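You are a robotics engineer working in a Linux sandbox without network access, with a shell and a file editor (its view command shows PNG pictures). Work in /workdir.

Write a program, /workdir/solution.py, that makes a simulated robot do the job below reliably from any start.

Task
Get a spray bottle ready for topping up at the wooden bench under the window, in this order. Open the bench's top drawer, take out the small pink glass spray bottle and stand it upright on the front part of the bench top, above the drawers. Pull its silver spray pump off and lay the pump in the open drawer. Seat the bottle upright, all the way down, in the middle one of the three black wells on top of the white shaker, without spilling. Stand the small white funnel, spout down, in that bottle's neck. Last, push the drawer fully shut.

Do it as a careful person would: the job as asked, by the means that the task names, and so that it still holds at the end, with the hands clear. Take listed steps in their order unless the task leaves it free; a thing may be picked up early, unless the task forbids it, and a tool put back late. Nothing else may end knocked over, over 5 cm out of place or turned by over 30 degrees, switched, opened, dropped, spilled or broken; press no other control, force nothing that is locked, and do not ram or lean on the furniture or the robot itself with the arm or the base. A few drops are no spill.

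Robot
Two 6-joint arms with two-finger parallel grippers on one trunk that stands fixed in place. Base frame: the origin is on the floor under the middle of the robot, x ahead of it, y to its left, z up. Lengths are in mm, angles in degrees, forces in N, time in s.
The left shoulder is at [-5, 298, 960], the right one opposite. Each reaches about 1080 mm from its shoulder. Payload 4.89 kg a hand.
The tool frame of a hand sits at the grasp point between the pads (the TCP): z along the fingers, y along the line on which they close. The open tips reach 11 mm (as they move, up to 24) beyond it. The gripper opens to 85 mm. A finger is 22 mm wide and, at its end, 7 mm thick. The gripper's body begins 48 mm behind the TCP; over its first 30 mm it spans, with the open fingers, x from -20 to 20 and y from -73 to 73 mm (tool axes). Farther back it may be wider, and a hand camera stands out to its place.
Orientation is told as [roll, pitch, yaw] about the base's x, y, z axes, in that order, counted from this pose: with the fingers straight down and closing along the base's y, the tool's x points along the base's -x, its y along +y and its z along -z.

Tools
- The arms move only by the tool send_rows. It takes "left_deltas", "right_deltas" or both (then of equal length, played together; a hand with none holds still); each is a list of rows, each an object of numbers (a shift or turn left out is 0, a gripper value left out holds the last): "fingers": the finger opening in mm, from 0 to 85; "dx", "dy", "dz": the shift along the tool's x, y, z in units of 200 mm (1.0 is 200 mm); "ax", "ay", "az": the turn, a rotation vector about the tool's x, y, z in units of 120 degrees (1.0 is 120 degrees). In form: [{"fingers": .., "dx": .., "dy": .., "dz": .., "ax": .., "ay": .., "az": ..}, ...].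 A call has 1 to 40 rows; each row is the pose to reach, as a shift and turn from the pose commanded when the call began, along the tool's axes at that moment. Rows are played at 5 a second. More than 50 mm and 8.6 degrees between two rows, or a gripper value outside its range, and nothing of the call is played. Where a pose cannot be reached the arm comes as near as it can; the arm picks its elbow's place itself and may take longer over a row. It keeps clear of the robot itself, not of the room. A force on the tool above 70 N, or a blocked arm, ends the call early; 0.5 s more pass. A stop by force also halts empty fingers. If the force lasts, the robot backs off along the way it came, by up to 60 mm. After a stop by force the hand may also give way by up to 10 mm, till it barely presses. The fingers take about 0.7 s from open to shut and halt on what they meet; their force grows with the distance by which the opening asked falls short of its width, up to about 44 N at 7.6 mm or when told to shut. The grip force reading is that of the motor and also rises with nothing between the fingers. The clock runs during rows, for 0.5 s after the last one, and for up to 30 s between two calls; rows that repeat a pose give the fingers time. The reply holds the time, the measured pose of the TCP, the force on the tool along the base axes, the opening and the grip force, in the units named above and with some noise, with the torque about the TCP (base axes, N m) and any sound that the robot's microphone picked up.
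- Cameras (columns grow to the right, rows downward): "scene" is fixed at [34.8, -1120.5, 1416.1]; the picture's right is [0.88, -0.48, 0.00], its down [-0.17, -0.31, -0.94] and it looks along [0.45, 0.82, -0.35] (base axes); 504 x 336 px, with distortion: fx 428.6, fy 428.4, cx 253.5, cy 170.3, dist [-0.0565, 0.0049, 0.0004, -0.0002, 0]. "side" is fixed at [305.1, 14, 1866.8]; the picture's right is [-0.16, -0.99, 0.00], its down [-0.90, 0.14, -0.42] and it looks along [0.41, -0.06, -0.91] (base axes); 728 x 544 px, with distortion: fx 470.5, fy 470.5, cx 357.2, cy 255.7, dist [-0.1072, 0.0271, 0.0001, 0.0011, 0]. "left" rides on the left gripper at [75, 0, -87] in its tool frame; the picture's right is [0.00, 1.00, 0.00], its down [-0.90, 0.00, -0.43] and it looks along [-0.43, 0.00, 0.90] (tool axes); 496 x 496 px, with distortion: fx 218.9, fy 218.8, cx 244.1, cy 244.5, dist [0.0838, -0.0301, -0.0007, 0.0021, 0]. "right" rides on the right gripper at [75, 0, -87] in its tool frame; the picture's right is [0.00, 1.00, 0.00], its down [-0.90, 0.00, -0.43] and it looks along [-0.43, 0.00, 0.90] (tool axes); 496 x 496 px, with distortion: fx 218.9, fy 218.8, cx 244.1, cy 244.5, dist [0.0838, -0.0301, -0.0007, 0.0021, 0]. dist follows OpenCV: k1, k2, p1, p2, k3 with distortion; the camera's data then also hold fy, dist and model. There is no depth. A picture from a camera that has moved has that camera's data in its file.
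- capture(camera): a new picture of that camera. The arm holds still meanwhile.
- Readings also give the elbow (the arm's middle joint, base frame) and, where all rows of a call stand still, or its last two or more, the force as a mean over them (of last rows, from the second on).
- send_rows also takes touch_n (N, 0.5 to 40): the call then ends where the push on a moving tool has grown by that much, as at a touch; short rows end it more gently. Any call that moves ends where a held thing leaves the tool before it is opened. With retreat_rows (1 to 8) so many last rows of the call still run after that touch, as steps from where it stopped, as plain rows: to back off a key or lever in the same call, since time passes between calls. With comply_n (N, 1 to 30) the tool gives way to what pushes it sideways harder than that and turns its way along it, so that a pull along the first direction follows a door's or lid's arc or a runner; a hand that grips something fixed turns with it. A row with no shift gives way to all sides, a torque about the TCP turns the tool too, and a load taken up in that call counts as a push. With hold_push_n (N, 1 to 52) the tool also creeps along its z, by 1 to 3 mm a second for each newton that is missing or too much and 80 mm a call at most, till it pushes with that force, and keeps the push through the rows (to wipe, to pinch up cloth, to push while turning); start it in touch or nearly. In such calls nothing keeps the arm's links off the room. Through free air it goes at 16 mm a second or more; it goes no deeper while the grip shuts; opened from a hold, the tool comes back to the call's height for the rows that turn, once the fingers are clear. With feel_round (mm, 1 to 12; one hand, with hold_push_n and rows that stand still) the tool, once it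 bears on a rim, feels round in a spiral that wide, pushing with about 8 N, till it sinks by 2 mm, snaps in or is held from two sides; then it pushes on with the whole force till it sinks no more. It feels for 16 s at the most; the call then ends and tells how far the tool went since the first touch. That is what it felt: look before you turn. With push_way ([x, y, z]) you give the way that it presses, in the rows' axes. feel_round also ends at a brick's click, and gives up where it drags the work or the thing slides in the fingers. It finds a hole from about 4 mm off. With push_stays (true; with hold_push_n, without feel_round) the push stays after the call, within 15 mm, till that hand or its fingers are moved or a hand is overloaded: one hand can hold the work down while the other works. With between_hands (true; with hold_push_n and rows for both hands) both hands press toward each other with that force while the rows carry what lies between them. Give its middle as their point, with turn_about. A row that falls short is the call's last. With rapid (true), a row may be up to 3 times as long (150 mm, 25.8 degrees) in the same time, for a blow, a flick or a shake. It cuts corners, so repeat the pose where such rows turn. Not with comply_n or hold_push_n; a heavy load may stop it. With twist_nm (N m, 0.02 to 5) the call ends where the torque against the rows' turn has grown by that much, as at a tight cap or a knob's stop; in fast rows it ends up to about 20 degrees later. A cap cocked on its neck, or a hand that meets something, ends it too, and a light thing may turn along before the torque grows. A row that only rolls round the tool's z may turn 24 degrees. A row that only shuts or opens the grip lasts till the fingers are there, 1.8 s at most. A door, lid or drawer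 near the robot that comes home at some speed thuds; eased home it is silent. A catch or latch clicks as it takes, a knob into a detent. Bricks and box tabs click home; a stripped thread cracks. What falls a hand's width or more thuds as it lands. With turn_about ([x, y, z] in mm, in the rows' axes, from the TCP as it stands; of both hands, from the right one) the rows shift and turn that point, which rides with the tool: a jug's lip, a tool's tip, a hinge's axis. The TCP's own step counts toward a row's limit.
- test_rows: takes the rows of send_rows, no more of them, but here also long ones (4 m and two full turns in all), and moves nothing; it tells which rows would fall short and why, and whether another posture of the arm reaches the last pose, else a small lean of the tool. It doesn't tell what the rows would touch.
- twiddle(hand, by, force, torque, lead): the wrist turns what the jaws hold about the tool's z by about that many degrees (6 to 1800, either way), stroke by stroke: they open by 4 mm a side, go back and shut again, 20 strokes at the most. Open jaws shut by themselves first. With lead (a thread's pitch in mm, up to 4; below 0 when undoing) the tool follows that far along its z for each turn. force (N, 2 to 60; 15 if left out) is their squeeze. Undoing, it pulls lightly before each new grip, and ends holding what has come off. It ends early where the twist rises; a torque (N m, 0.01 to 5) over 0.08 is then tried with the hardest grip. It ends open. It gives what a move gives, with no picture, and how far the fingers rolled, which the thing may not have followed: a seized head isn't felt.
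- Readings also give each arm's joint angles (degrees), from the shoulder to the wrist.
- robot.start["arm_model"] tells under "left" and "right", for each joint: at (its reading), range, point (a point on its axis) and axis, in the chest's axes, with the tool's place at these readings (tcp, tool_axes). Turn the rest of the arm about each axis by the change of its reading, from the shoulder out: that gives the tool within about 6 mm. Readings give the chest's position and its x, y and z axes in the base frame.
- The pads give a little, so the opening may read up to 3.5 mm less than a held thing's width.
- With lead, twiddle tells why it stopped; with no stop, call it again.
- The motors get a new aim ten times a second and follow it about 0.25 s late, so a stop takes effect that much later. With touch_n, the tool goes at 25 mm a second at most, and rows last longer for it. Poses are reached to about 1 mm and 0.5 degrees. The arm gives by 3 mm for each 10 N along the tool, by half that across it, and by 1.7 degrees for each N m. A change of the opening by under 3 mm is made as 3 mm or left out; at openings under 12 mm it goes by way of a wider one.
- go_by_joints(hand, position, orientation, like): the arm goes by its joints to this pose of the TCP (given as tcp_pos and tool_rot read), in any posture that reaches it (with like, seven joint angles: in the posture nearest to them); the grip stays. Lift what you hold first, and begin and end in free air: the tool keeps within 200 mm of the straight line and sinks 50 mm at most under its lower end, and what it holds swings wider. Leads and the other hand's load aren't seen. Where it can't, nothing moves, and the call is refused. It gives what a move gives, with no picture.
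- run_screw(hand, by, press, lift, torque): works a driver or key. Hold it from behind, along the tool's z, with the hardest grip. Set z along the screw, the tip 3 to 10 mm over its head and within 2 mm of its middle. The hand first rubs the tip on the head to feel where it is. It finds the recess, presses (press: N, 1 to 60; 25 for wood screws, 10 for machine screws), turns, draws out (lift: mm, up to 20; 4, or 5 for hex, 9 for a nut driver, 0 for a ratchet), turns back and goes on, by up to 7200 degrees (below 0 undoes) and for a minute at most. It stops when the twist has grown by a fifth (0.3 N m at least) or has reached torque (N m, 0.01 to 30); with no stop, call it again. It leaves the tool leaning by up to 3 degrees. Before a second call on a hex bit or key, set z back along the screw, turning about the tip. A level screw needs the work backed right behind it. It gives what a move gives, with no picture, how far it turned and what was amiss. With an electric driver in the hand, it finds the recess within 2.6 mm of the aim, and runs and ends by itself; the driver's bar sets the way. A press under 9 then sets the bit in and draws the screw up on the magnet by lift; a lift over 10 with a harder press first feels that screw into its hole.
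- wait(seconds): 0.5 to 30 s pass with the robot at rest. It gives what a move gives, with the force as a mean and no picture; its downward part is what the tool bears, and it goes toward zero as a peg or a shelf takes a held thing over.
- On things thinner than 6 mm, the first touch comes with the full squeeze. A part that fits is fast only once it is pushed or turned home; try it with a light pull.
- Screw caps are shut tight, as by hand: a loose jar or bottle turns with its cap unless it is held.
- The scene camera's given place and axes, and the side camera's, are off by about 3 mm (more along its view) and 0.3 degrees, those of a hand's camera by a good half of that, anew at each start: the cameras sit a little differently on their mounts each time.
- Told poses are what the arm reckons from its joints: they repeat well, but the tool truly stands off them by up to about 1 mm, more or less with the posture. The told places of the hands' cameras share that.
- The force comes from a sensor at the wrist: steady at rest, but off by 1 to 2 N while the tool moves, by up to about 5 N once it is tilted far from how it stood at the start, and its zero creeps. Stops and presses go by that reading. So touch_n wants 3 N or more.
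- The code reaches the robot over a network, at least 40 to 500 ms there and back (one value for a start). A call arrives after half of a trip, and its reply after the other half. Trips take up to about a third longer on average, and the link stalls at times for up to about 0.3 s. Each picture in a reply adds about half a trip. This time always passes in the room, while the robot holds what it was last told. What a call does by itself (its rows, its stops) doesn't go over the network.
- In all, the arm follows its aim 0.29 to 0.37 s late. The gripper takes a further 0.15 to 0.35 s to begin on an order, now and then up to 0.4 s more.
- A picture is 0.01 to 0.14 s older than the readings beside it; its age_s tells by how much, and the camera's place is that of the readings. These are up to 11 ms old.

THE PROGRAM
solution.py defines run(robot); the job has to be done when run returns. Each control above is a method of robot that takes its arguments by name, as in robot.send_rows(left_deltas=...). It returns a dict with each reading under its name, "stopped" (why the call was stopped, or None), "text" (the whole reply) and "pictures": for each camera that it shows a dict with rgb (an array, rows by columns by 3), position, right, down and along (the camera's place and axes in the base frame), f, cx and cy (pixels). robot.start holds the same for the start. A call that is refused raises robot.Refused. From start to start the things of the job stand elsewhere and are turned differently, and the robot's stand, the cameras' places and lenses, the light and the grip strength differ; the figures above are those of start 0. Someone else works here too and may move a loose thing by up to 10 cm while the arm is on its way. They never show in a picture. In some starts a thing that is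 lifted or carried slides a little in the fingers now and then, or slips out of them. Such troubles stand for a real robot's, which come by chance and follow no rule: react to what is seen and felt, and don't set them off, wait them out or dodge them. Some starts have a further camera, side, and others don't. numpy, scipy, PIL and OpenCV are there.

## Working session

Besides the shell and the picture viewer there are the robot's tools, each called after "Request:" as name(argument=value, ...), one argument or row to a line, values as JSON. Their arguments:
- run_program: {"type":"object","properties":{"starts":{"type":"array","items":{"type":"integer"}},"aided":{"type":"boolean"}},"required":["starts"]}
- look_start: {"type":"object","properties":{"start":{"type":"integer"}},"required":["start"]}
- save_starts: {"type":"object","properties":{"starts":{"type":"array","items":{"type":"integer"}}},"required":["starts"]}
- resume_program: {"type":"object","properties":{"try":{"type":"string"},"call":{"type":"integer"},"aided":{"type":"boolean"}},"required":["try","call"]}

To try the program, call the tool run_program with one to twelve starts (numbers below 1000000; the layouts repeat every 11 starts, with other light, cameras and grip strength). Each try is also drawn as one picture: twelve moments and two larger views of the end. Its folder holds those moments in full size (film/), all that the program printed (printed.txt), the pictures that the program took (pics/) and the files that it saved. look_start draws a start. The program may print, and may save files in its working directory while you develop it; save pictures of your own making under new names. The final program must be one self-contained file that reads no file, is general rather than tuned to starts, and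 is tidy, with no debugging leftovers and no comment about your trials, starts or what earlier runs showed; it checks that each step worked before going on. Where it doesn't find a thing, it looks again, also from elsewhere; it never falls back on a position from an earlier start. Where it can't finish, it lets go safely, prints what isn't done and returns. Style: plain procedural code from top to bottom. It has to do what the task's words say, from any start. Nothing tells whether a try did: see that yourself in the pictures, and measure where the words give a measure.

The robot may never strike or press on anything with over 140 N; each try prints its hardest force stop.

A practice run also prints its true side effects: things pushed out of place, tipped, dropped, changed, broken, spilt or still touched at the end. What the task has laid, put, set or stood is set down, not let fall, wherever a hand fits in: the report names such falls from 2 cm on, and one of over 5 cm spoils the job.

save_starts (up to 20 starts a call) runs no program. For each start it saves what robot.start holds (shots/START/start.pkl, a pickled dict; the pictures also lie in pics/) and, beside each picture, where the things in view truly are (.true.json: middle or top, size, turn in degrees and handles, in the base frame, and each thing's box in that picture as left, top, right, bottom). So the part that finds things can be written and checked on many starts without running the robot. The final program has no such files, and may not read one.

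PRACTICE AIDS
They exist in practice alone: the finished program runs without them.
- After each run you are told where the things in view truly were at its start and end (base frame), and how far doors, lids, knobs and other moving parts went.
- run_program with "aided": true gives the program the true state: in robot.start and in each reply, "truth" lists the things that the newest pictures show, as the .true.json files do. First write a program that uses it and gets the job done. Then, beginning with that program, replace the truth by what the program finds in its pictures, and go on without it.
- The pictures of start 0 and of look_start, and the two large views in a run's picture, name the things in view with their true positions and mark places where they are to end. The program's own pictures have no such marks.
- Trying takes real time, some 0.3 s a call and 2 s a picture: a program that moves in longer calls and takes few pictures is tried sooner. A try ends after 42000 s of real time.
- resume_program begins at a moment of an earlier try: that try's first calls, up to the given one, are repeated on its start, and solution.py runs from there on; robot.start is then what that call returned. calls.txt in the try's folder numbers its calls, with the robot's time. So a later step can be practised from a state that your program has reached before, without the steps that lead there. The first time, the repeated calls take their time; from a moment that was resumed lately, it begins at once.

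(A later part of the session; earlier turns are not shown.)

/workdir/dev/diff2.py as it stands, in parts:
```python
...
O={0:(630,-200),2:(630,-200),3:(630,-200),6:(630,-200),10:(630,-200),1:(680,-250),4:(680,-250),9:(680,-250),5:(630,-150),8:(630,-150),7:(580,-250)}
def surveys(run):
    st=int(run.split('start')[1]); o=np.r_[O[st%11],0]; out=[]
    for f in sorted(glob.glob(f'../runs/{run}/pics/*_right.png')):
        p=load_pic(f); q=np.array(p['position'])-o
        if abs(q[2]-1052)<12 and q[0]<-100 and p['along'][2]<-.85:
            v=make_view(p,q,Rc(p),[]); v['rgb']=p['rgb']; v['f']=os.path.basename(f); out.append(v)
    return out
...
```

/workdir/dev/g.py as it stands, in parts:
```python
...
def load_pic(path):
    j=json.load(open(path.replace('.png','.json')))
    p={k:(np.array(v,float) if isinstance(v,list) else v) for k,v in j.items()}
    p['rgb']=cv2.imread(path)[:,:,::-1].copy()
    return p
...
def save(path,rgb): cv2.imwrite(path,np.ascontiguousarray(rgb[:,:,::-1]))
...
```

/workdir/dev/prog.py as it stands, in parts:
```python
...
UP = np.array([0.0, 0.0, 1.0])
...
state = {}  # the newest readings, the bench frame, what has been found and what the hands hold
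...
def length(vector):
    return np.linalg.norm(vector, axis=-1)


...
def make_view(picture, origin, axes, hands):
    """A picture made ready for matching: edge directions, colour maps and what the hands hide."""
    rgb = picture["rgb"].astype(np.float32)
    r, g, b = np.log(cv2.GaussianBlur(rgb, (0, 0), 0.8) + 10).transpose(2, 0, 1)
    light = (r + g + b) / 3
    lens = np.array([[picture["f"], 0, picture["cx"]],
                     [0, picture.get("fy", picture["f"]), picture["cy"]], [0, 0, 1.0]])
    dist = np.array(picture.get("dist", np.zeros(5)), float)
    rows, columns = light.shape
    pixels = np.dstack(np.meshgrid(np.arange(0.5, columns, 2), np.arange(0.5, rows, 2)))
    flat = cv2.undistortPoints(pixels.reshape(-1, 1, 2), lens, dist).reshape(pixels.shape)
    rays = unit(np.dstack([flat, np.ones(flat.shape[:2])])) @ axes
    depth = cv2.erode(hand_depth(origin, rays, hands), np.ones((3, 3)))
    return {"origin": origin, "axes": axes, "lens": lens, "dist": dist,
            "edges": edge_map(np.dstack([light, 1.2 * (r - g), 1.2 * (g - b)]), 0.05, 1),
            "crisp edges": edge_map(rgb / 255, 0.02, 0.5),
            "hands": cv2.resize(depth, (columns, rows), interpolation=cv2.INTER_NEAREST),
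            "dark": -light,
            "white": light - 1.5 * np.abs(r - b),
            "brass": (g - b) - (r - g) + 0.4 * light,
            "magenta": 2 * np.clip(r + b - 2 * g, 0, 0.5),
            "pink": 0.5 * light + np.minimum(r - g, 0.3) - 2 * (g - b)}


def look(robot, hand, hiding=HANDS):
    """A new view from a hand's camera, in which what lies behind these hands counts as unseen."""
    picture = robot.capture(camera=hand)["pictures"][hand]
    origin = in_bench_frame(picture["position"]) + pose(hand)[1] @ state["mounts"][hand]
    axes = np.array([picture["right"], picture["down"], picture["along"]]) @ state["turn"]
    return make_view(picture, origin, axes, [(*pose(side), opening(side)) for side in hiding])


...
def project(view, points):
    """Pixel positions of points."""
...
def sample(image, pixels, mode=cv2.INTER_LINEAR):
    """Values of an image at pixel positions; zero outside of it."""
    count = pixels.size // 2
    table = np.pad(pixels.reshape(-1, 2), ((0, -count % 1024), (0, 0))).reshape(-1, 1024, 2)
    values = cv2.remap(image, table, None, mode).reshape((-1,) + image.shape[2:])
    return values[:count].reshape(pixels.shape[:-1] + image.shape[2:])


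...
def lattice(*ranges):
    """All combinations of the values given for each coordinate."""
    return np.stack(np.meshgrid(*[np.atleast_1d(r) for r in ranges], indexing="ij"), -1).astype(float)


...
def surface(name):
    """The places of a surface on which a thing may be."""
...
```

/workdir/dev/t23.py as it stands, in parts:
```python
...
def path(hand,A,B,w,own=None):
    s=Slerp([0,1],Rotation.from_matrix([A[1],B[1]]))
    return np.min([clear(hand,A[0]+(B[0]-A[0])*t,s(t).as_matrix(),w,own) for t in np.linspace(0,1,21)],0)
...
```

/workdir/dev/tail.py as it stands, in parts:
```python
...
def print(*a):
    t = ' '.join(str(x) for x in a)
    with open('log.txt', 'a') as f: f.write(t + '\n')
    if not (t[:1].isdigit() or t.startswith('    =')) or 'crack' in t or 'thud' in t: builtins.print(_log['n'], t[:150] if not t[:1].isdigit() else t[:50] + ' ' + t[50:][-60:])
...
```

```bash
cd /workdir; cmp solution.py dev/prog.py && cmp solution.py runs/048_start118/solution.py && echo same; ls runs | tail -8; cat runs/048_start118/printed.txt; ls runs/048_start118/pics | grep png | tr '\n' ' '; echo; awk '{d=$2-p; if(d>9) print $0, "gap", d; p=$2}' runs/048_start118/calls.txt
```

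```text
same
047_start111
047_start112
048_start113
048_start114
048_start115
048_start116
048_start117
048_start118
The bottle is ready for topping up.
000_left.png 000_right.png 000_scene.png 000_side.png 002_left.png 004_right.png 010_left.png 012_left.png 015_left.png 017_left.png 029_left.png 035_right.png 037_right.png 041_right.png 044_right.png 046_right.png 049_right.png 065_right.png 067_right.png 070_right.png 072_right.png 075_right.png 076_right.png 080_right.png 115_right.png 117_right.png 120_right.png 125_right.png 127_right.png 130_right.png 134_right.png 143_left.png 144_right.png 153_right.png 156_right.png 160_left.png 162_left.png 165_left.png 168_left.png 169_left.png 171_left.png 182_left.png 183_right.png 199_left.png 200_right.png 201_left.png 202_right.png 204_left.png 205_right.png 209_left.png 210_right.png 212_left.png 213_right.png 214_left.png 215_right.png 217_left.png 218_right.png 219_left.png 221_right.png 222_left.png 223_right.png 225_left.png 226_right.png 227_left.png 228_right.png 229_left.png 230_right.png 232_left.png 233_right.png 235_left.png 236_right.png 237_left.png 238_right.png 240_left.png 241_right.png 244_left.png 245_right.png 254_right.png 256_right.png 262_left.png 272_left.png 
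41 105.0 s send_rows gap 9.2
42 114.1 s send_rows gap 9.1
110 313.3 s send_rows gap 9.1
114 341.4 s send_rows gap 25.1
132 414.7 s send_rows gap 32.6
148 461.8 s send_rows gap 14.2
```

View /workdir/runs/048_start118/film.png

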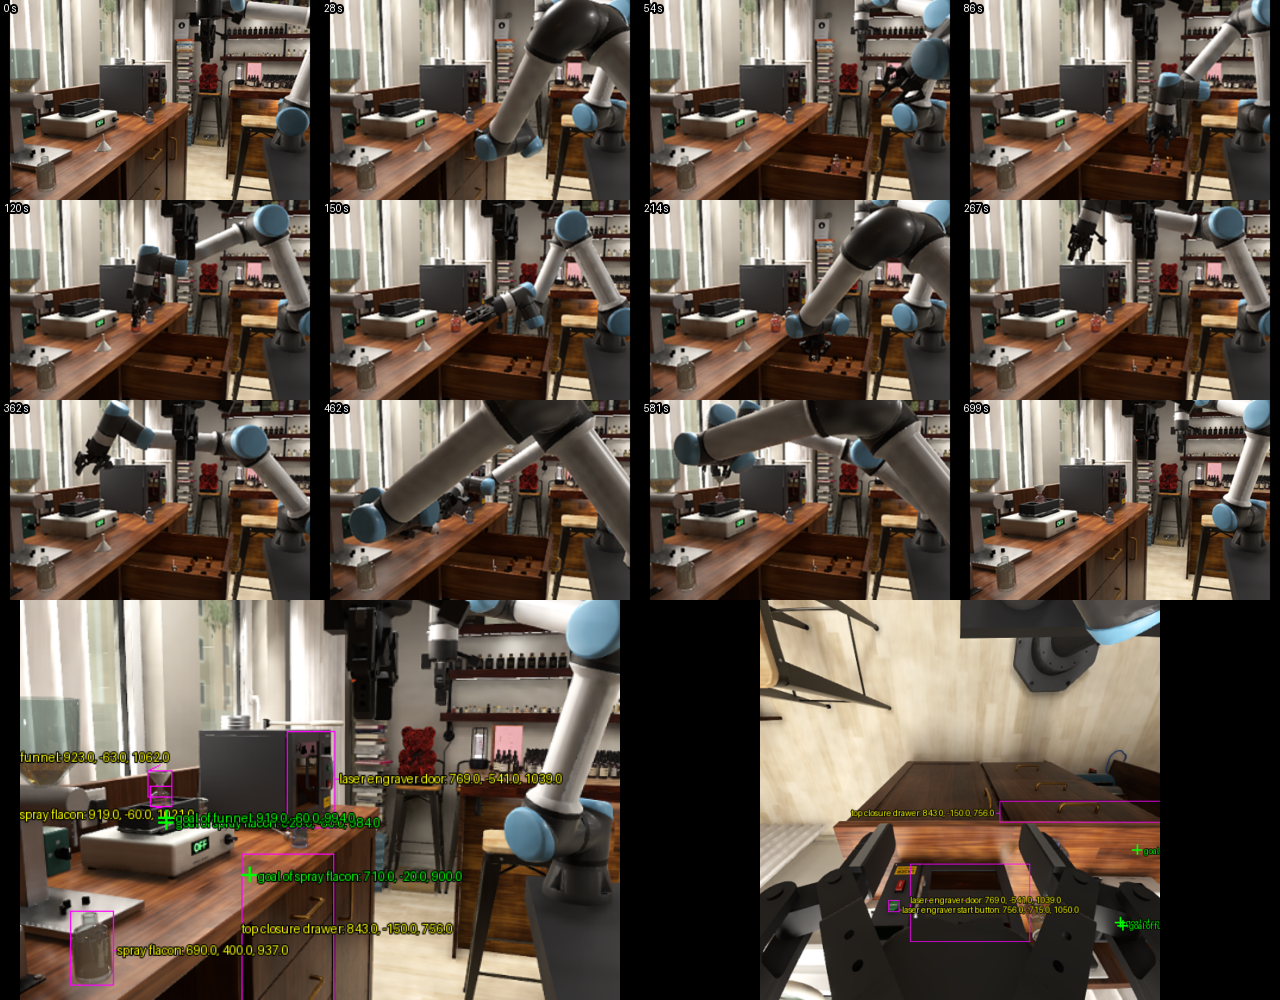

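Request:
run_program(
  starts=[119,120,121,122,123],
)

```text
start 119: the program ran to its end; ended at 509 s after 194 calls; force stops 0; side effects: none; picture: runs/049_start119/film.png
truly, at the start (base frame, mm): top closure drawer middle [893.0, -250.0, 756.0], slid to 0.0 (shut 0.0, open 354.0); bottling bench front top [760.0, -120.0, 900.0], turned -90.0 degrees; shaker middle well top [970.0, -160.0, 984.0], turned -90.0 degrees; funnel middle [725.0, 149.0, 926.0], turned 41.0 degrees; spray flacon middle [740.0, -370.0, 937.0], turned -180.0 degrees; spray pump middle [809.0, -422.0, 919.0], turned -90.0 degrees; laser engraver door middle [819.0, -641.0, 1039.0], turned to 0.0 degrees (shut 0.0, open 110.0)
truly, at the end (base frame, mm): top closure drawer middle [893.0, -250.0, 756.0], slid to 0.0 (shut 0.0, open 354.0); spray flacon middle [969.0, -162.0, 1021.0], turned -170.0 degrees; bottling bench front top [760.0, -120.0, 900.0], turned -90.0 degrees; shaker middle well top [970.0, -160.0, 984.0], turned -90.0 degrees; funnel middle [973.0, -164.0, 1062.0], turned -20.0 degrees; spray flacon middle [740.0, 300.0, 937.0], turned -180.0 degrees; spray pump middle [719.0, 437.0, 919.0], turned -90.0 degrees
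truly, parts that move: top closure drawer slides from 0 (shut) to 354 (open) mm: 0 at the start, 0 to 336.8 on the way, 0 at the end; laser engraver door turns from 0 (shut) to 110 (open) degrees: 0 at the start, 0 to 0 on the way, 0 at the end; shaker speed dial turns from 0 (shut) to 180 (open) degrees: 0 at the start, 0 to 0 on the way, 0 at the end; shaker tray slides from 0 (shut) to 12 (open) mm: 0 at the start, 0 to 0 on the way, 0 at the end; middle closure drawer slides from 0 (shut) to 354 (open) mm: 0 at the start, 0 to 0 on the way, 0 at the end; piston filler dose dial turns from 0 (shut) to 180 (open) degrees: 90 at the start, 90 to 90 on the way, 90 at the end; piston filler lever turns from 0 (shut) to 65 (open) degrees: -0 at the start, -0 to -0 on the way, -0 at the end; air rinser valve plate slides from 0 (shut) to 5 (open) mm: -0 at the start, -0 to -0 on the way, -0 at the end
The bottle is ready for topping up.

start 120: the program ran to its end; ended at 511 s after 206 calls; force stops 0; side effects: none; picture: runs/049_start120/film.png
truly, at the start (base frame, mm): top closure drawer middle [843.0, -200.0, 756.0], slid to 0.0 (shut 0.0, open 354.0); bottling bench front top [710.0, -70.0, 900.0], turned -90.0 degrees; shaker middle well top [920.0, -110.0, 984.0], turned -90.0 degrees; funnel middle [659.0, 119.0, 926.0], turned -40.0 degrees; spray flacon middle [690.0, -320.0, 937.0], turned -180.0 degrees; spray pump middle [759.0, -372.0, 919.0], turned -90.0 degrees
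truly, at the end (base frame, mm): top closure drawer middle [843.0, -200.0, 756.0], slid to 0.0 (shut 0.0, open 354.0); spray flacon middle [918.0, -111.0, 1021.0], turned -167.0 degrees; bottling bench front top [710.0, -70.0, 900.0], turned -90.0 degrees; shaker middle well top [920.0, -110.0, 984.0], turned -90.0 degrees; funnel middle [920.0, -107.0, 1061.0], turned 63.0 degrees; spray flacon middle [690.0, 350.0, 937.0], turned -180.0 degrees; laser engraver door middle [769.0, -591.0, 1039.0], turned to 0.0 degrees (shut 0.0, open 110.0); spray pump middle [669.0, 487.0, 919.0], turned -90.0 degrees
truly, parts that move: top closure drawer slides from 0 (shut) to 354 (open) mm: 0 at the start, 0 to 338.1 on the way, 0 at the end; laser engraver door turns from 0 (shut) to 110 (open) degrees: 0 at the start, 0 to 0 on the way, 0 at the end; shaker speed dial turns from 0 (shut) to 180 (open) degrees: 0 at the start, 0 to 0 on the way, 0 at the end; shaker tray slides from 0 (shut) to 12 (open) mm: 0 at the start, 0 to 0 on the way, -0 at the end; middle closure drawer slides from 0 (shut) to 354 (open) mm: 0 at the start, 0 to 0 on the way, 0 at the end; piston filler dose dial turns from 0 (shut) to 180 (open) degrees: 90 at the start, 90 to 90 on the way, 90 at the end; piston filler lever turns from 0 (shut) to 65 (open) degrees: -0 at the start, -0 to -0 on the way, -0 at the end; air rinser valve plate slides from 0 (shut) to 5 (open) mm: -0 at the start, -0 to -0 on the way, -0 at the end
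The bottle is ready for topping up.

start 121: the program ran to its end; ended at 715 s after 231 calls; force stops 0; side effects: none; picture: runs/049_start121/film.png
truly, at the start (base frame, mm): top closure drawer middle [843.0, -200.0, 756.0], slid to 0.0 (shut 0.0, open 354.0); bottling bench front top [710.0, -70.0, 900.0], turned -90.0 degrees; shaker middle well top [920.0, -110.0, 984.0], turned -90.0 degrees; funnel middle [723.0, 230.0, 926.0], turned -170.0 degrees; spray flacon middle [690.0, -320.0, 937.0], turned 180.0 degrees; spray pump middle [759.0, -373.0, 919.0], turned -90.0 degrees; shaker speed dial middle [800.0, -185.0, 938.0], turned to 0.0 degrees (shut 0.0, open 180.0)
truly, at the end (base frame, mm): top closure drawer middle [843.0, -200.0, 756.0], slid to 0.0 (shut 0.0, open 354.0); bottling bench front top [710.0, -70.0, 900.0], turned -90.0 degrees; shaker middle well top [920.0, -110.0, 984.0], turned -90.0 degrees; funnel middle [923.0, -110.0, 1062.0], turned -21.0 degrees; spray flacon middle [690.0, 350.0, 937.0], turned 180.0 degrees; laser engraver door middle [769.0, -591.0, 1039.0], turned to 0.0 degrees (shut 0.0, open 110.0); spray pump middle [669.0, 487.0, 919.0], turned -90.0 degrees
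truly, parts that move: top closure drawer slides from 0 (shut) to 354 (open) mm: 0 at the start, 0 to 339.1 on the way, 0 at the end; shaker speed dial turns from 0 (shut) to 180 (open) degrees: 0 at the start, 0 to 0 on the way, 0 at the end; laser engraver door turns from 0 (shut) to 110 (open) degrees: 0 at the start, 0 to 0 on the way, 0 at the end; shaker tray slides from 0 (shut) to 12 (open) mm: 0 at the start, 0 to 0 on the way, 0 at the end; middle closure drawer slides from 0 (shut) to 354 (open) mm: 0 at the start, 0 to 0 on the way, 0 at the end; piston filler dose dial turns from 0 (shut) to 180 (open) degrees: 90 at the start, 90 to 90 on the way, 90 at the end; piston filler lever turns from 0 (shut) to 65 (open) degrees: -0 at the start, -0 to -0 on the way, -0 at the end; air rinser valve plate slides from 0 (shut) to 5 (open) mm: -0 at the start, -0 to -0 on the way, -0 at the end
While trying to stand the funnel in the bottle: the funnel's wall is not in the right hand.
The bottle is ready for topping up.

start 122: the program ran to its end; ended at 516 s after 193 calls; force stops 0; side effects: none; picture: runs/049_start122/film.png
truly, at the start (base frame, mm): top closure drawer middle [893.0, -250.0, 756.0], slid to 0.0 (shut 0.0, open 354.0); bottling bench front top [760.0, -120.0, 900.0], turned -90.0 degrees; shaker middle well top [970.0, -160.0, 984.0], turned -90.0 degrees; funnel middle [775.0, 22.0, 926.0], turned 28.0 degrees; spray flacon middle [740.0, -370.0, 937.0], turned -180.0 degrees
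truly, at the end (base frame, mm): top closure drawer middle [893.0, -250.0, 756.0], slid to 0.0 (shut 0.0, open 354.0); spray flacon middle [971.0, -161.0, 1021.0], turned -175.0 degrees; bottling bench front top [760.0, -120.0, 900.0], turned -90.0 degrees; shaker middle well top [970.0, -160.0, 984.0], turned -90.0 degrees; funnel middle [975.0, -161.0, 1062.0], turned -4.0 degrees; spray flacon middle [740.0, 300.0, 937.0], turned -180.0 degrees; spray pump middle [719.0, 437.0, 919.0], turned -90.0 degrees
truly, parts that move: top closure drawer slides from 0 (shut) to 354 (open) mm: 0 at the start, 0 to 335.1 on the way, 0 at the end; shaker speed dial turns from 0 (shut) to 180 (open) degrees: 0 at the start, 0 to 0 on the way, 0 at the end; shaker tray slides from 0 (shut) to 12 (open) mm: 0 at the start, 0 to 0 on the way, 0 at the end; middle closure drawer slides from 0 (shut) to 354 (open) mm: 0 at the start, 0 to 0 on the way, 0 at the end; piston filler dose dial turns from 0 (shut) to 180 (open) degrees: 90 at the start, 90 to 90 on the way, 90 at the end; laser engraver door turns from 0 (shut) to 110 (open) degrees: 0 at the start, 0 to 0 on the way, 0 at the end; piston filler lever turns from 0 (shut) to 65 (open) degrees: -0 at the start, -0 to -0 on the way, -0 at the end; air rinser valve plate slides from 0 (shut) to 5 (open) mm: -0 at the start, -0 to -0 on the way, -0 at the end
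The bottle is ready for topping up.

start 123: the program ran to its end; ended at 656 s after 243 calls; force stops 0; side effects: none; picture: runs/049_start123/film.png
truly, at the start (base frame, mm): top closure drawer middle [843.0, -200.0, 756.0], slid to 0.0 (shut 0.0, open 354.0); bottling bench front top [710.0, -70.0, 900.0], turned -90.0 degrees; shaker middle well top [920.0, -110.0, 984.0], turned -90.0 degrees; funnel middle [711.0, 92.0, 926.0], turned 52.0 degrees; spray flacon middle [690.0, -320.0, 937.0], turned -180.0 degrees
truly, at the end (base frame, mm): top closure drawer middle [843.0, -200.0, 756.0], slid to 0.0 (shut 0.0, open 354.0); spray flacon middle [920.0, -110.0, 1021.0], turned -174.0 degrees; bottling bench front top [710.0, -70.0, 900.0], turned -90.0 degrees; shaker middle well top [920.0, -110.0, 984.0], turned -90.0 degrees; funnel middle [918.0, -106.0, 1061.0], turned 122.0 degrees; spray flacon middle [690.0, 350.0, 937.0], turned -180.0 degrees; laser engraver door middle [769.0, -591.0, 1039.0], turned to 0.0 degrees (shut 0.0, open 110.0); spray pump middle [669.0, 487.0, 919.0], turned -90.0 degrees
truly, parts that move: top closure drawer slides from 0 (shut) to 354 (open) mm: 0 at the start, 0 to 337.2 on the way, 0 at the end; laser engraver door turns from 0 (shut) to 110 (open) degrees: 0 at the start, 0 to 0 on the way, 0 at the end; shaker speed dial turns from 0 (shut) to 180 (open) degrees: 0 at the start, 0 to 0 on the way, 0 at the end; shaker tray slides from 0 (shut) to 12 (open) mm: 0 at the start, 0 to 0 on the way, -0 at the end; middle closure drawer slides from 0 (shut) to 354 (open) mm: 0 at the start, 0 to 0 on the way, 0 at the end; piston filler dose dial turns from 0 (shut) to 180 (open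) degrees: 90 at the start, 90 to 90 on the way, 90 at the end; piston filler lever turns from 0 (shut) to 65 (open) degrees: -0 at the start, -0 to -0 on the way, -0 at the end; air rinser valve plate slides from 0 (shut) to 5 (open) mm: -0 at the start, -0 to -0 on the way, -0 at the end
While trying to stand the funnel in the bottle: the funnel's wall is not in the right hand.
The bottle is ready for topping up.
```

```bash
cd /workdir/dev; cmp ../solution.py prog.py && cmp ../solution.py ../runs/049_start123/solution.py && echo same; cat > final_check.py <<'E'
from diff2 import *
state['handle']=np.array([-358,0,798.]); pts=lattice(*surface('drawer'))[:,:,0]+12*UP
def crop(v,P,h,tag):
    u=project(v,P[None])[0]; s=170/(2*h)
    im=cv2.warpAffine(np.ascontiguousarray(v['rgb']),np.array([[s,0,85-s*u[0]],[0,s,85-s*u[1]]]),(170,170),flags=cv2.INTER_CUBIC)
    cv2.putText(im,tag,(3,13),0,.45,(0,255,0)); return im
rows=[[],[],[]]
for run in sorted(os.path.basename(r) for r in glob.glob('../runs/04[89]_start*')):
    n=int(run.split('start')[1]); S=surveys(run); o=np.r_[O[n%11],0]
    ch=[sample(length(b['crisp edges']),project(b,pts))-sample(length(a['crisp edges']),project(a,pts)) for a,b in zip(S[3:6],S[6:9])]
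    m=cv2.blur(np.median(ch,0),(5,5)); P=pts.reshape(-1,3)[m.argmax()]
    print(run,len(S),'change %.3f'%m.max(),P)
    rows[0].append(crop(S[7],P,65,f'{n} pump'))
    for k,f in enumerate(sorted(glob.glob(f'../runs/{run}/pics/*_right.png'))[-2:]):
        p=load_pic(f); v=make_view(p,np.array(p['position'])-o,Rc(p),[]); v['rgb']=p['rgb']
        rows[1+k].append(crop(v,np.array([290,90,1045.]),85,f'{n} well'))
save('m.png',np.vstack([np.hstack(r) for r in rows]))
E
python final_check.py
```

```text
same
048_start113 9 change 0.157 [-160.  -66.  729.]
048_start114 9 change 0.129 [-208.  -93.  729.]
048_start115 9 change 0.164 [-199.  -69.  729.]
048_start116 9 change 0.146 [-232.   30.  729.]
048_start117 9 change 0.144 [-169.  -66.  729.]
048_start118 9 change 0.130 [-94. -30. 729.]
049_start119 9 change 0.120 [-190.   54.  729.]
049_start120 9 change 0.162 [-190.  -63.  729.]
049_start121 9 change 0.141 [-163.  -51.  729.]
049_start122 9 change 0.119 [-160.  -66.  729.]
049_start123 9 change 0.137 [-211.   45.  729.]
```

View /workdir/dev/m.png

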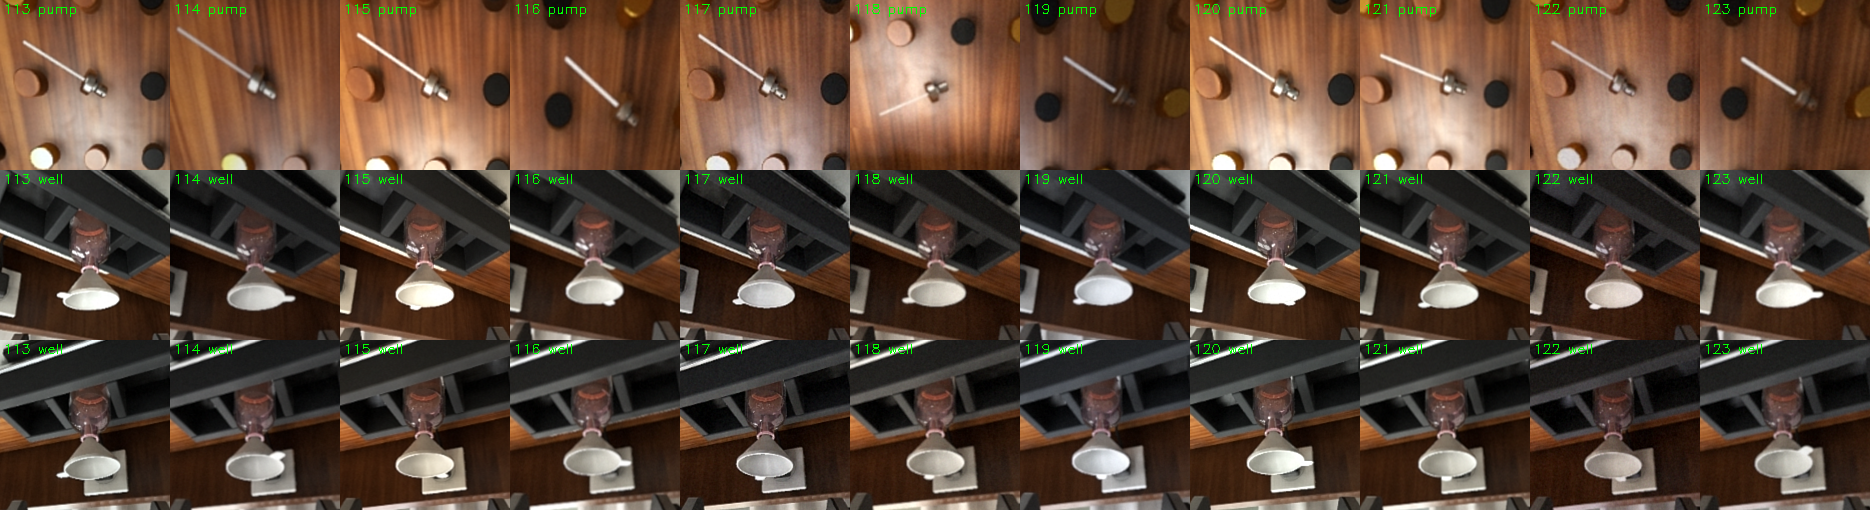

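View /workdir/runs/049_start121/film.png

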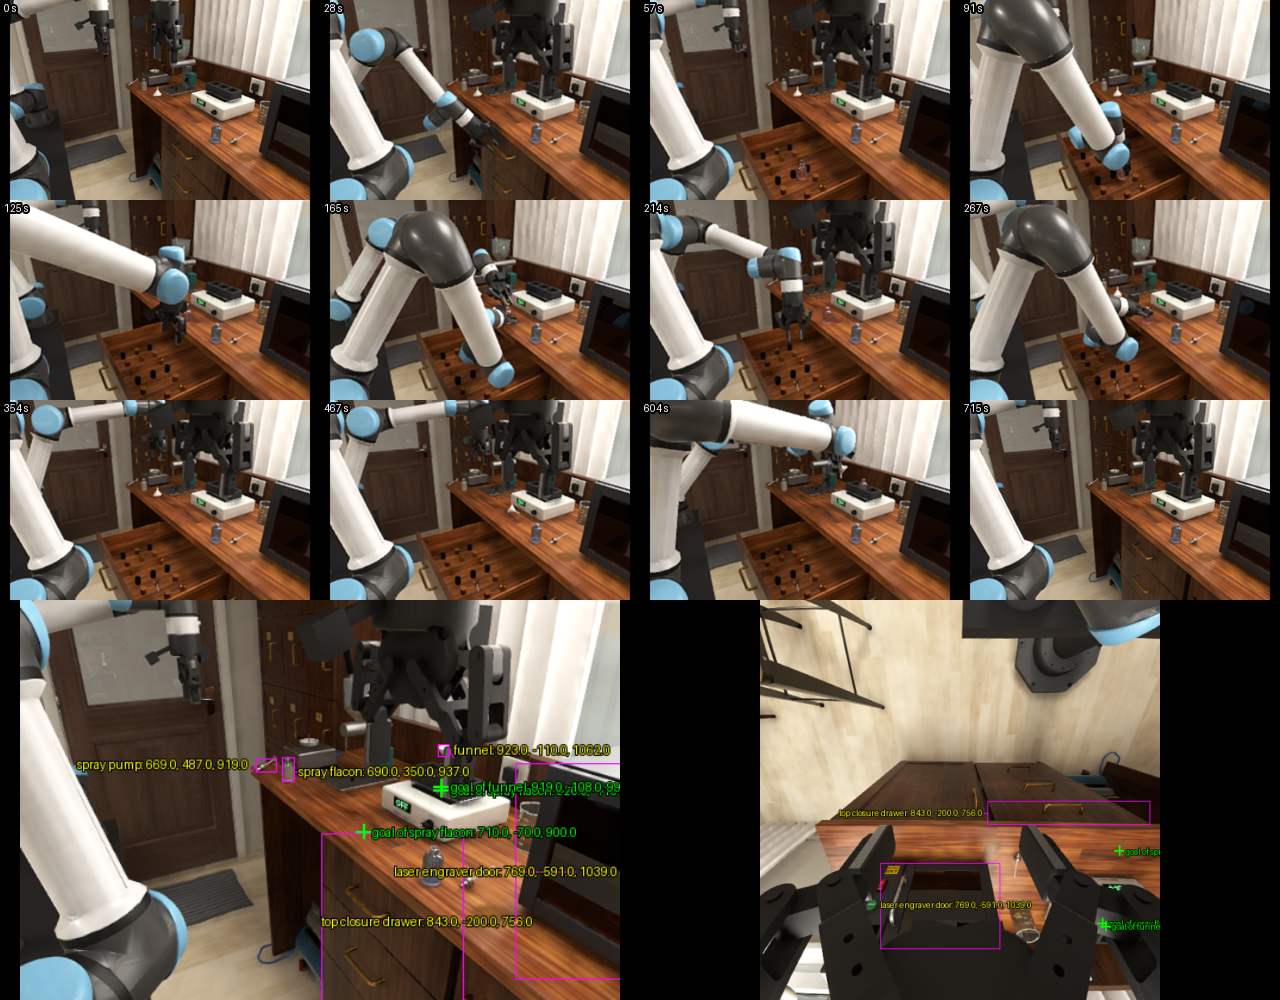

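View /workdir/runs/049_start123/film.png

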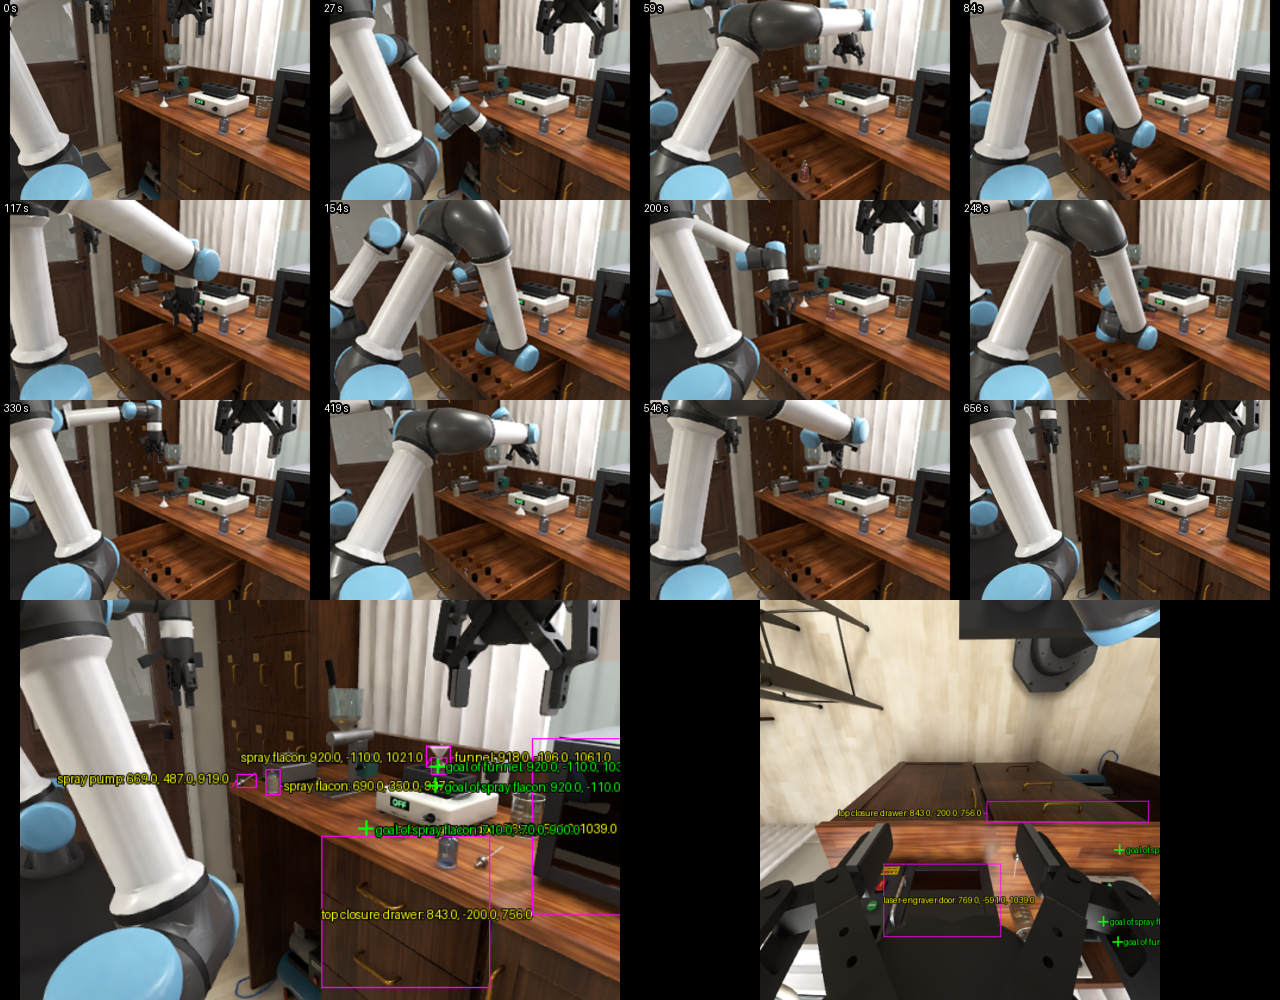

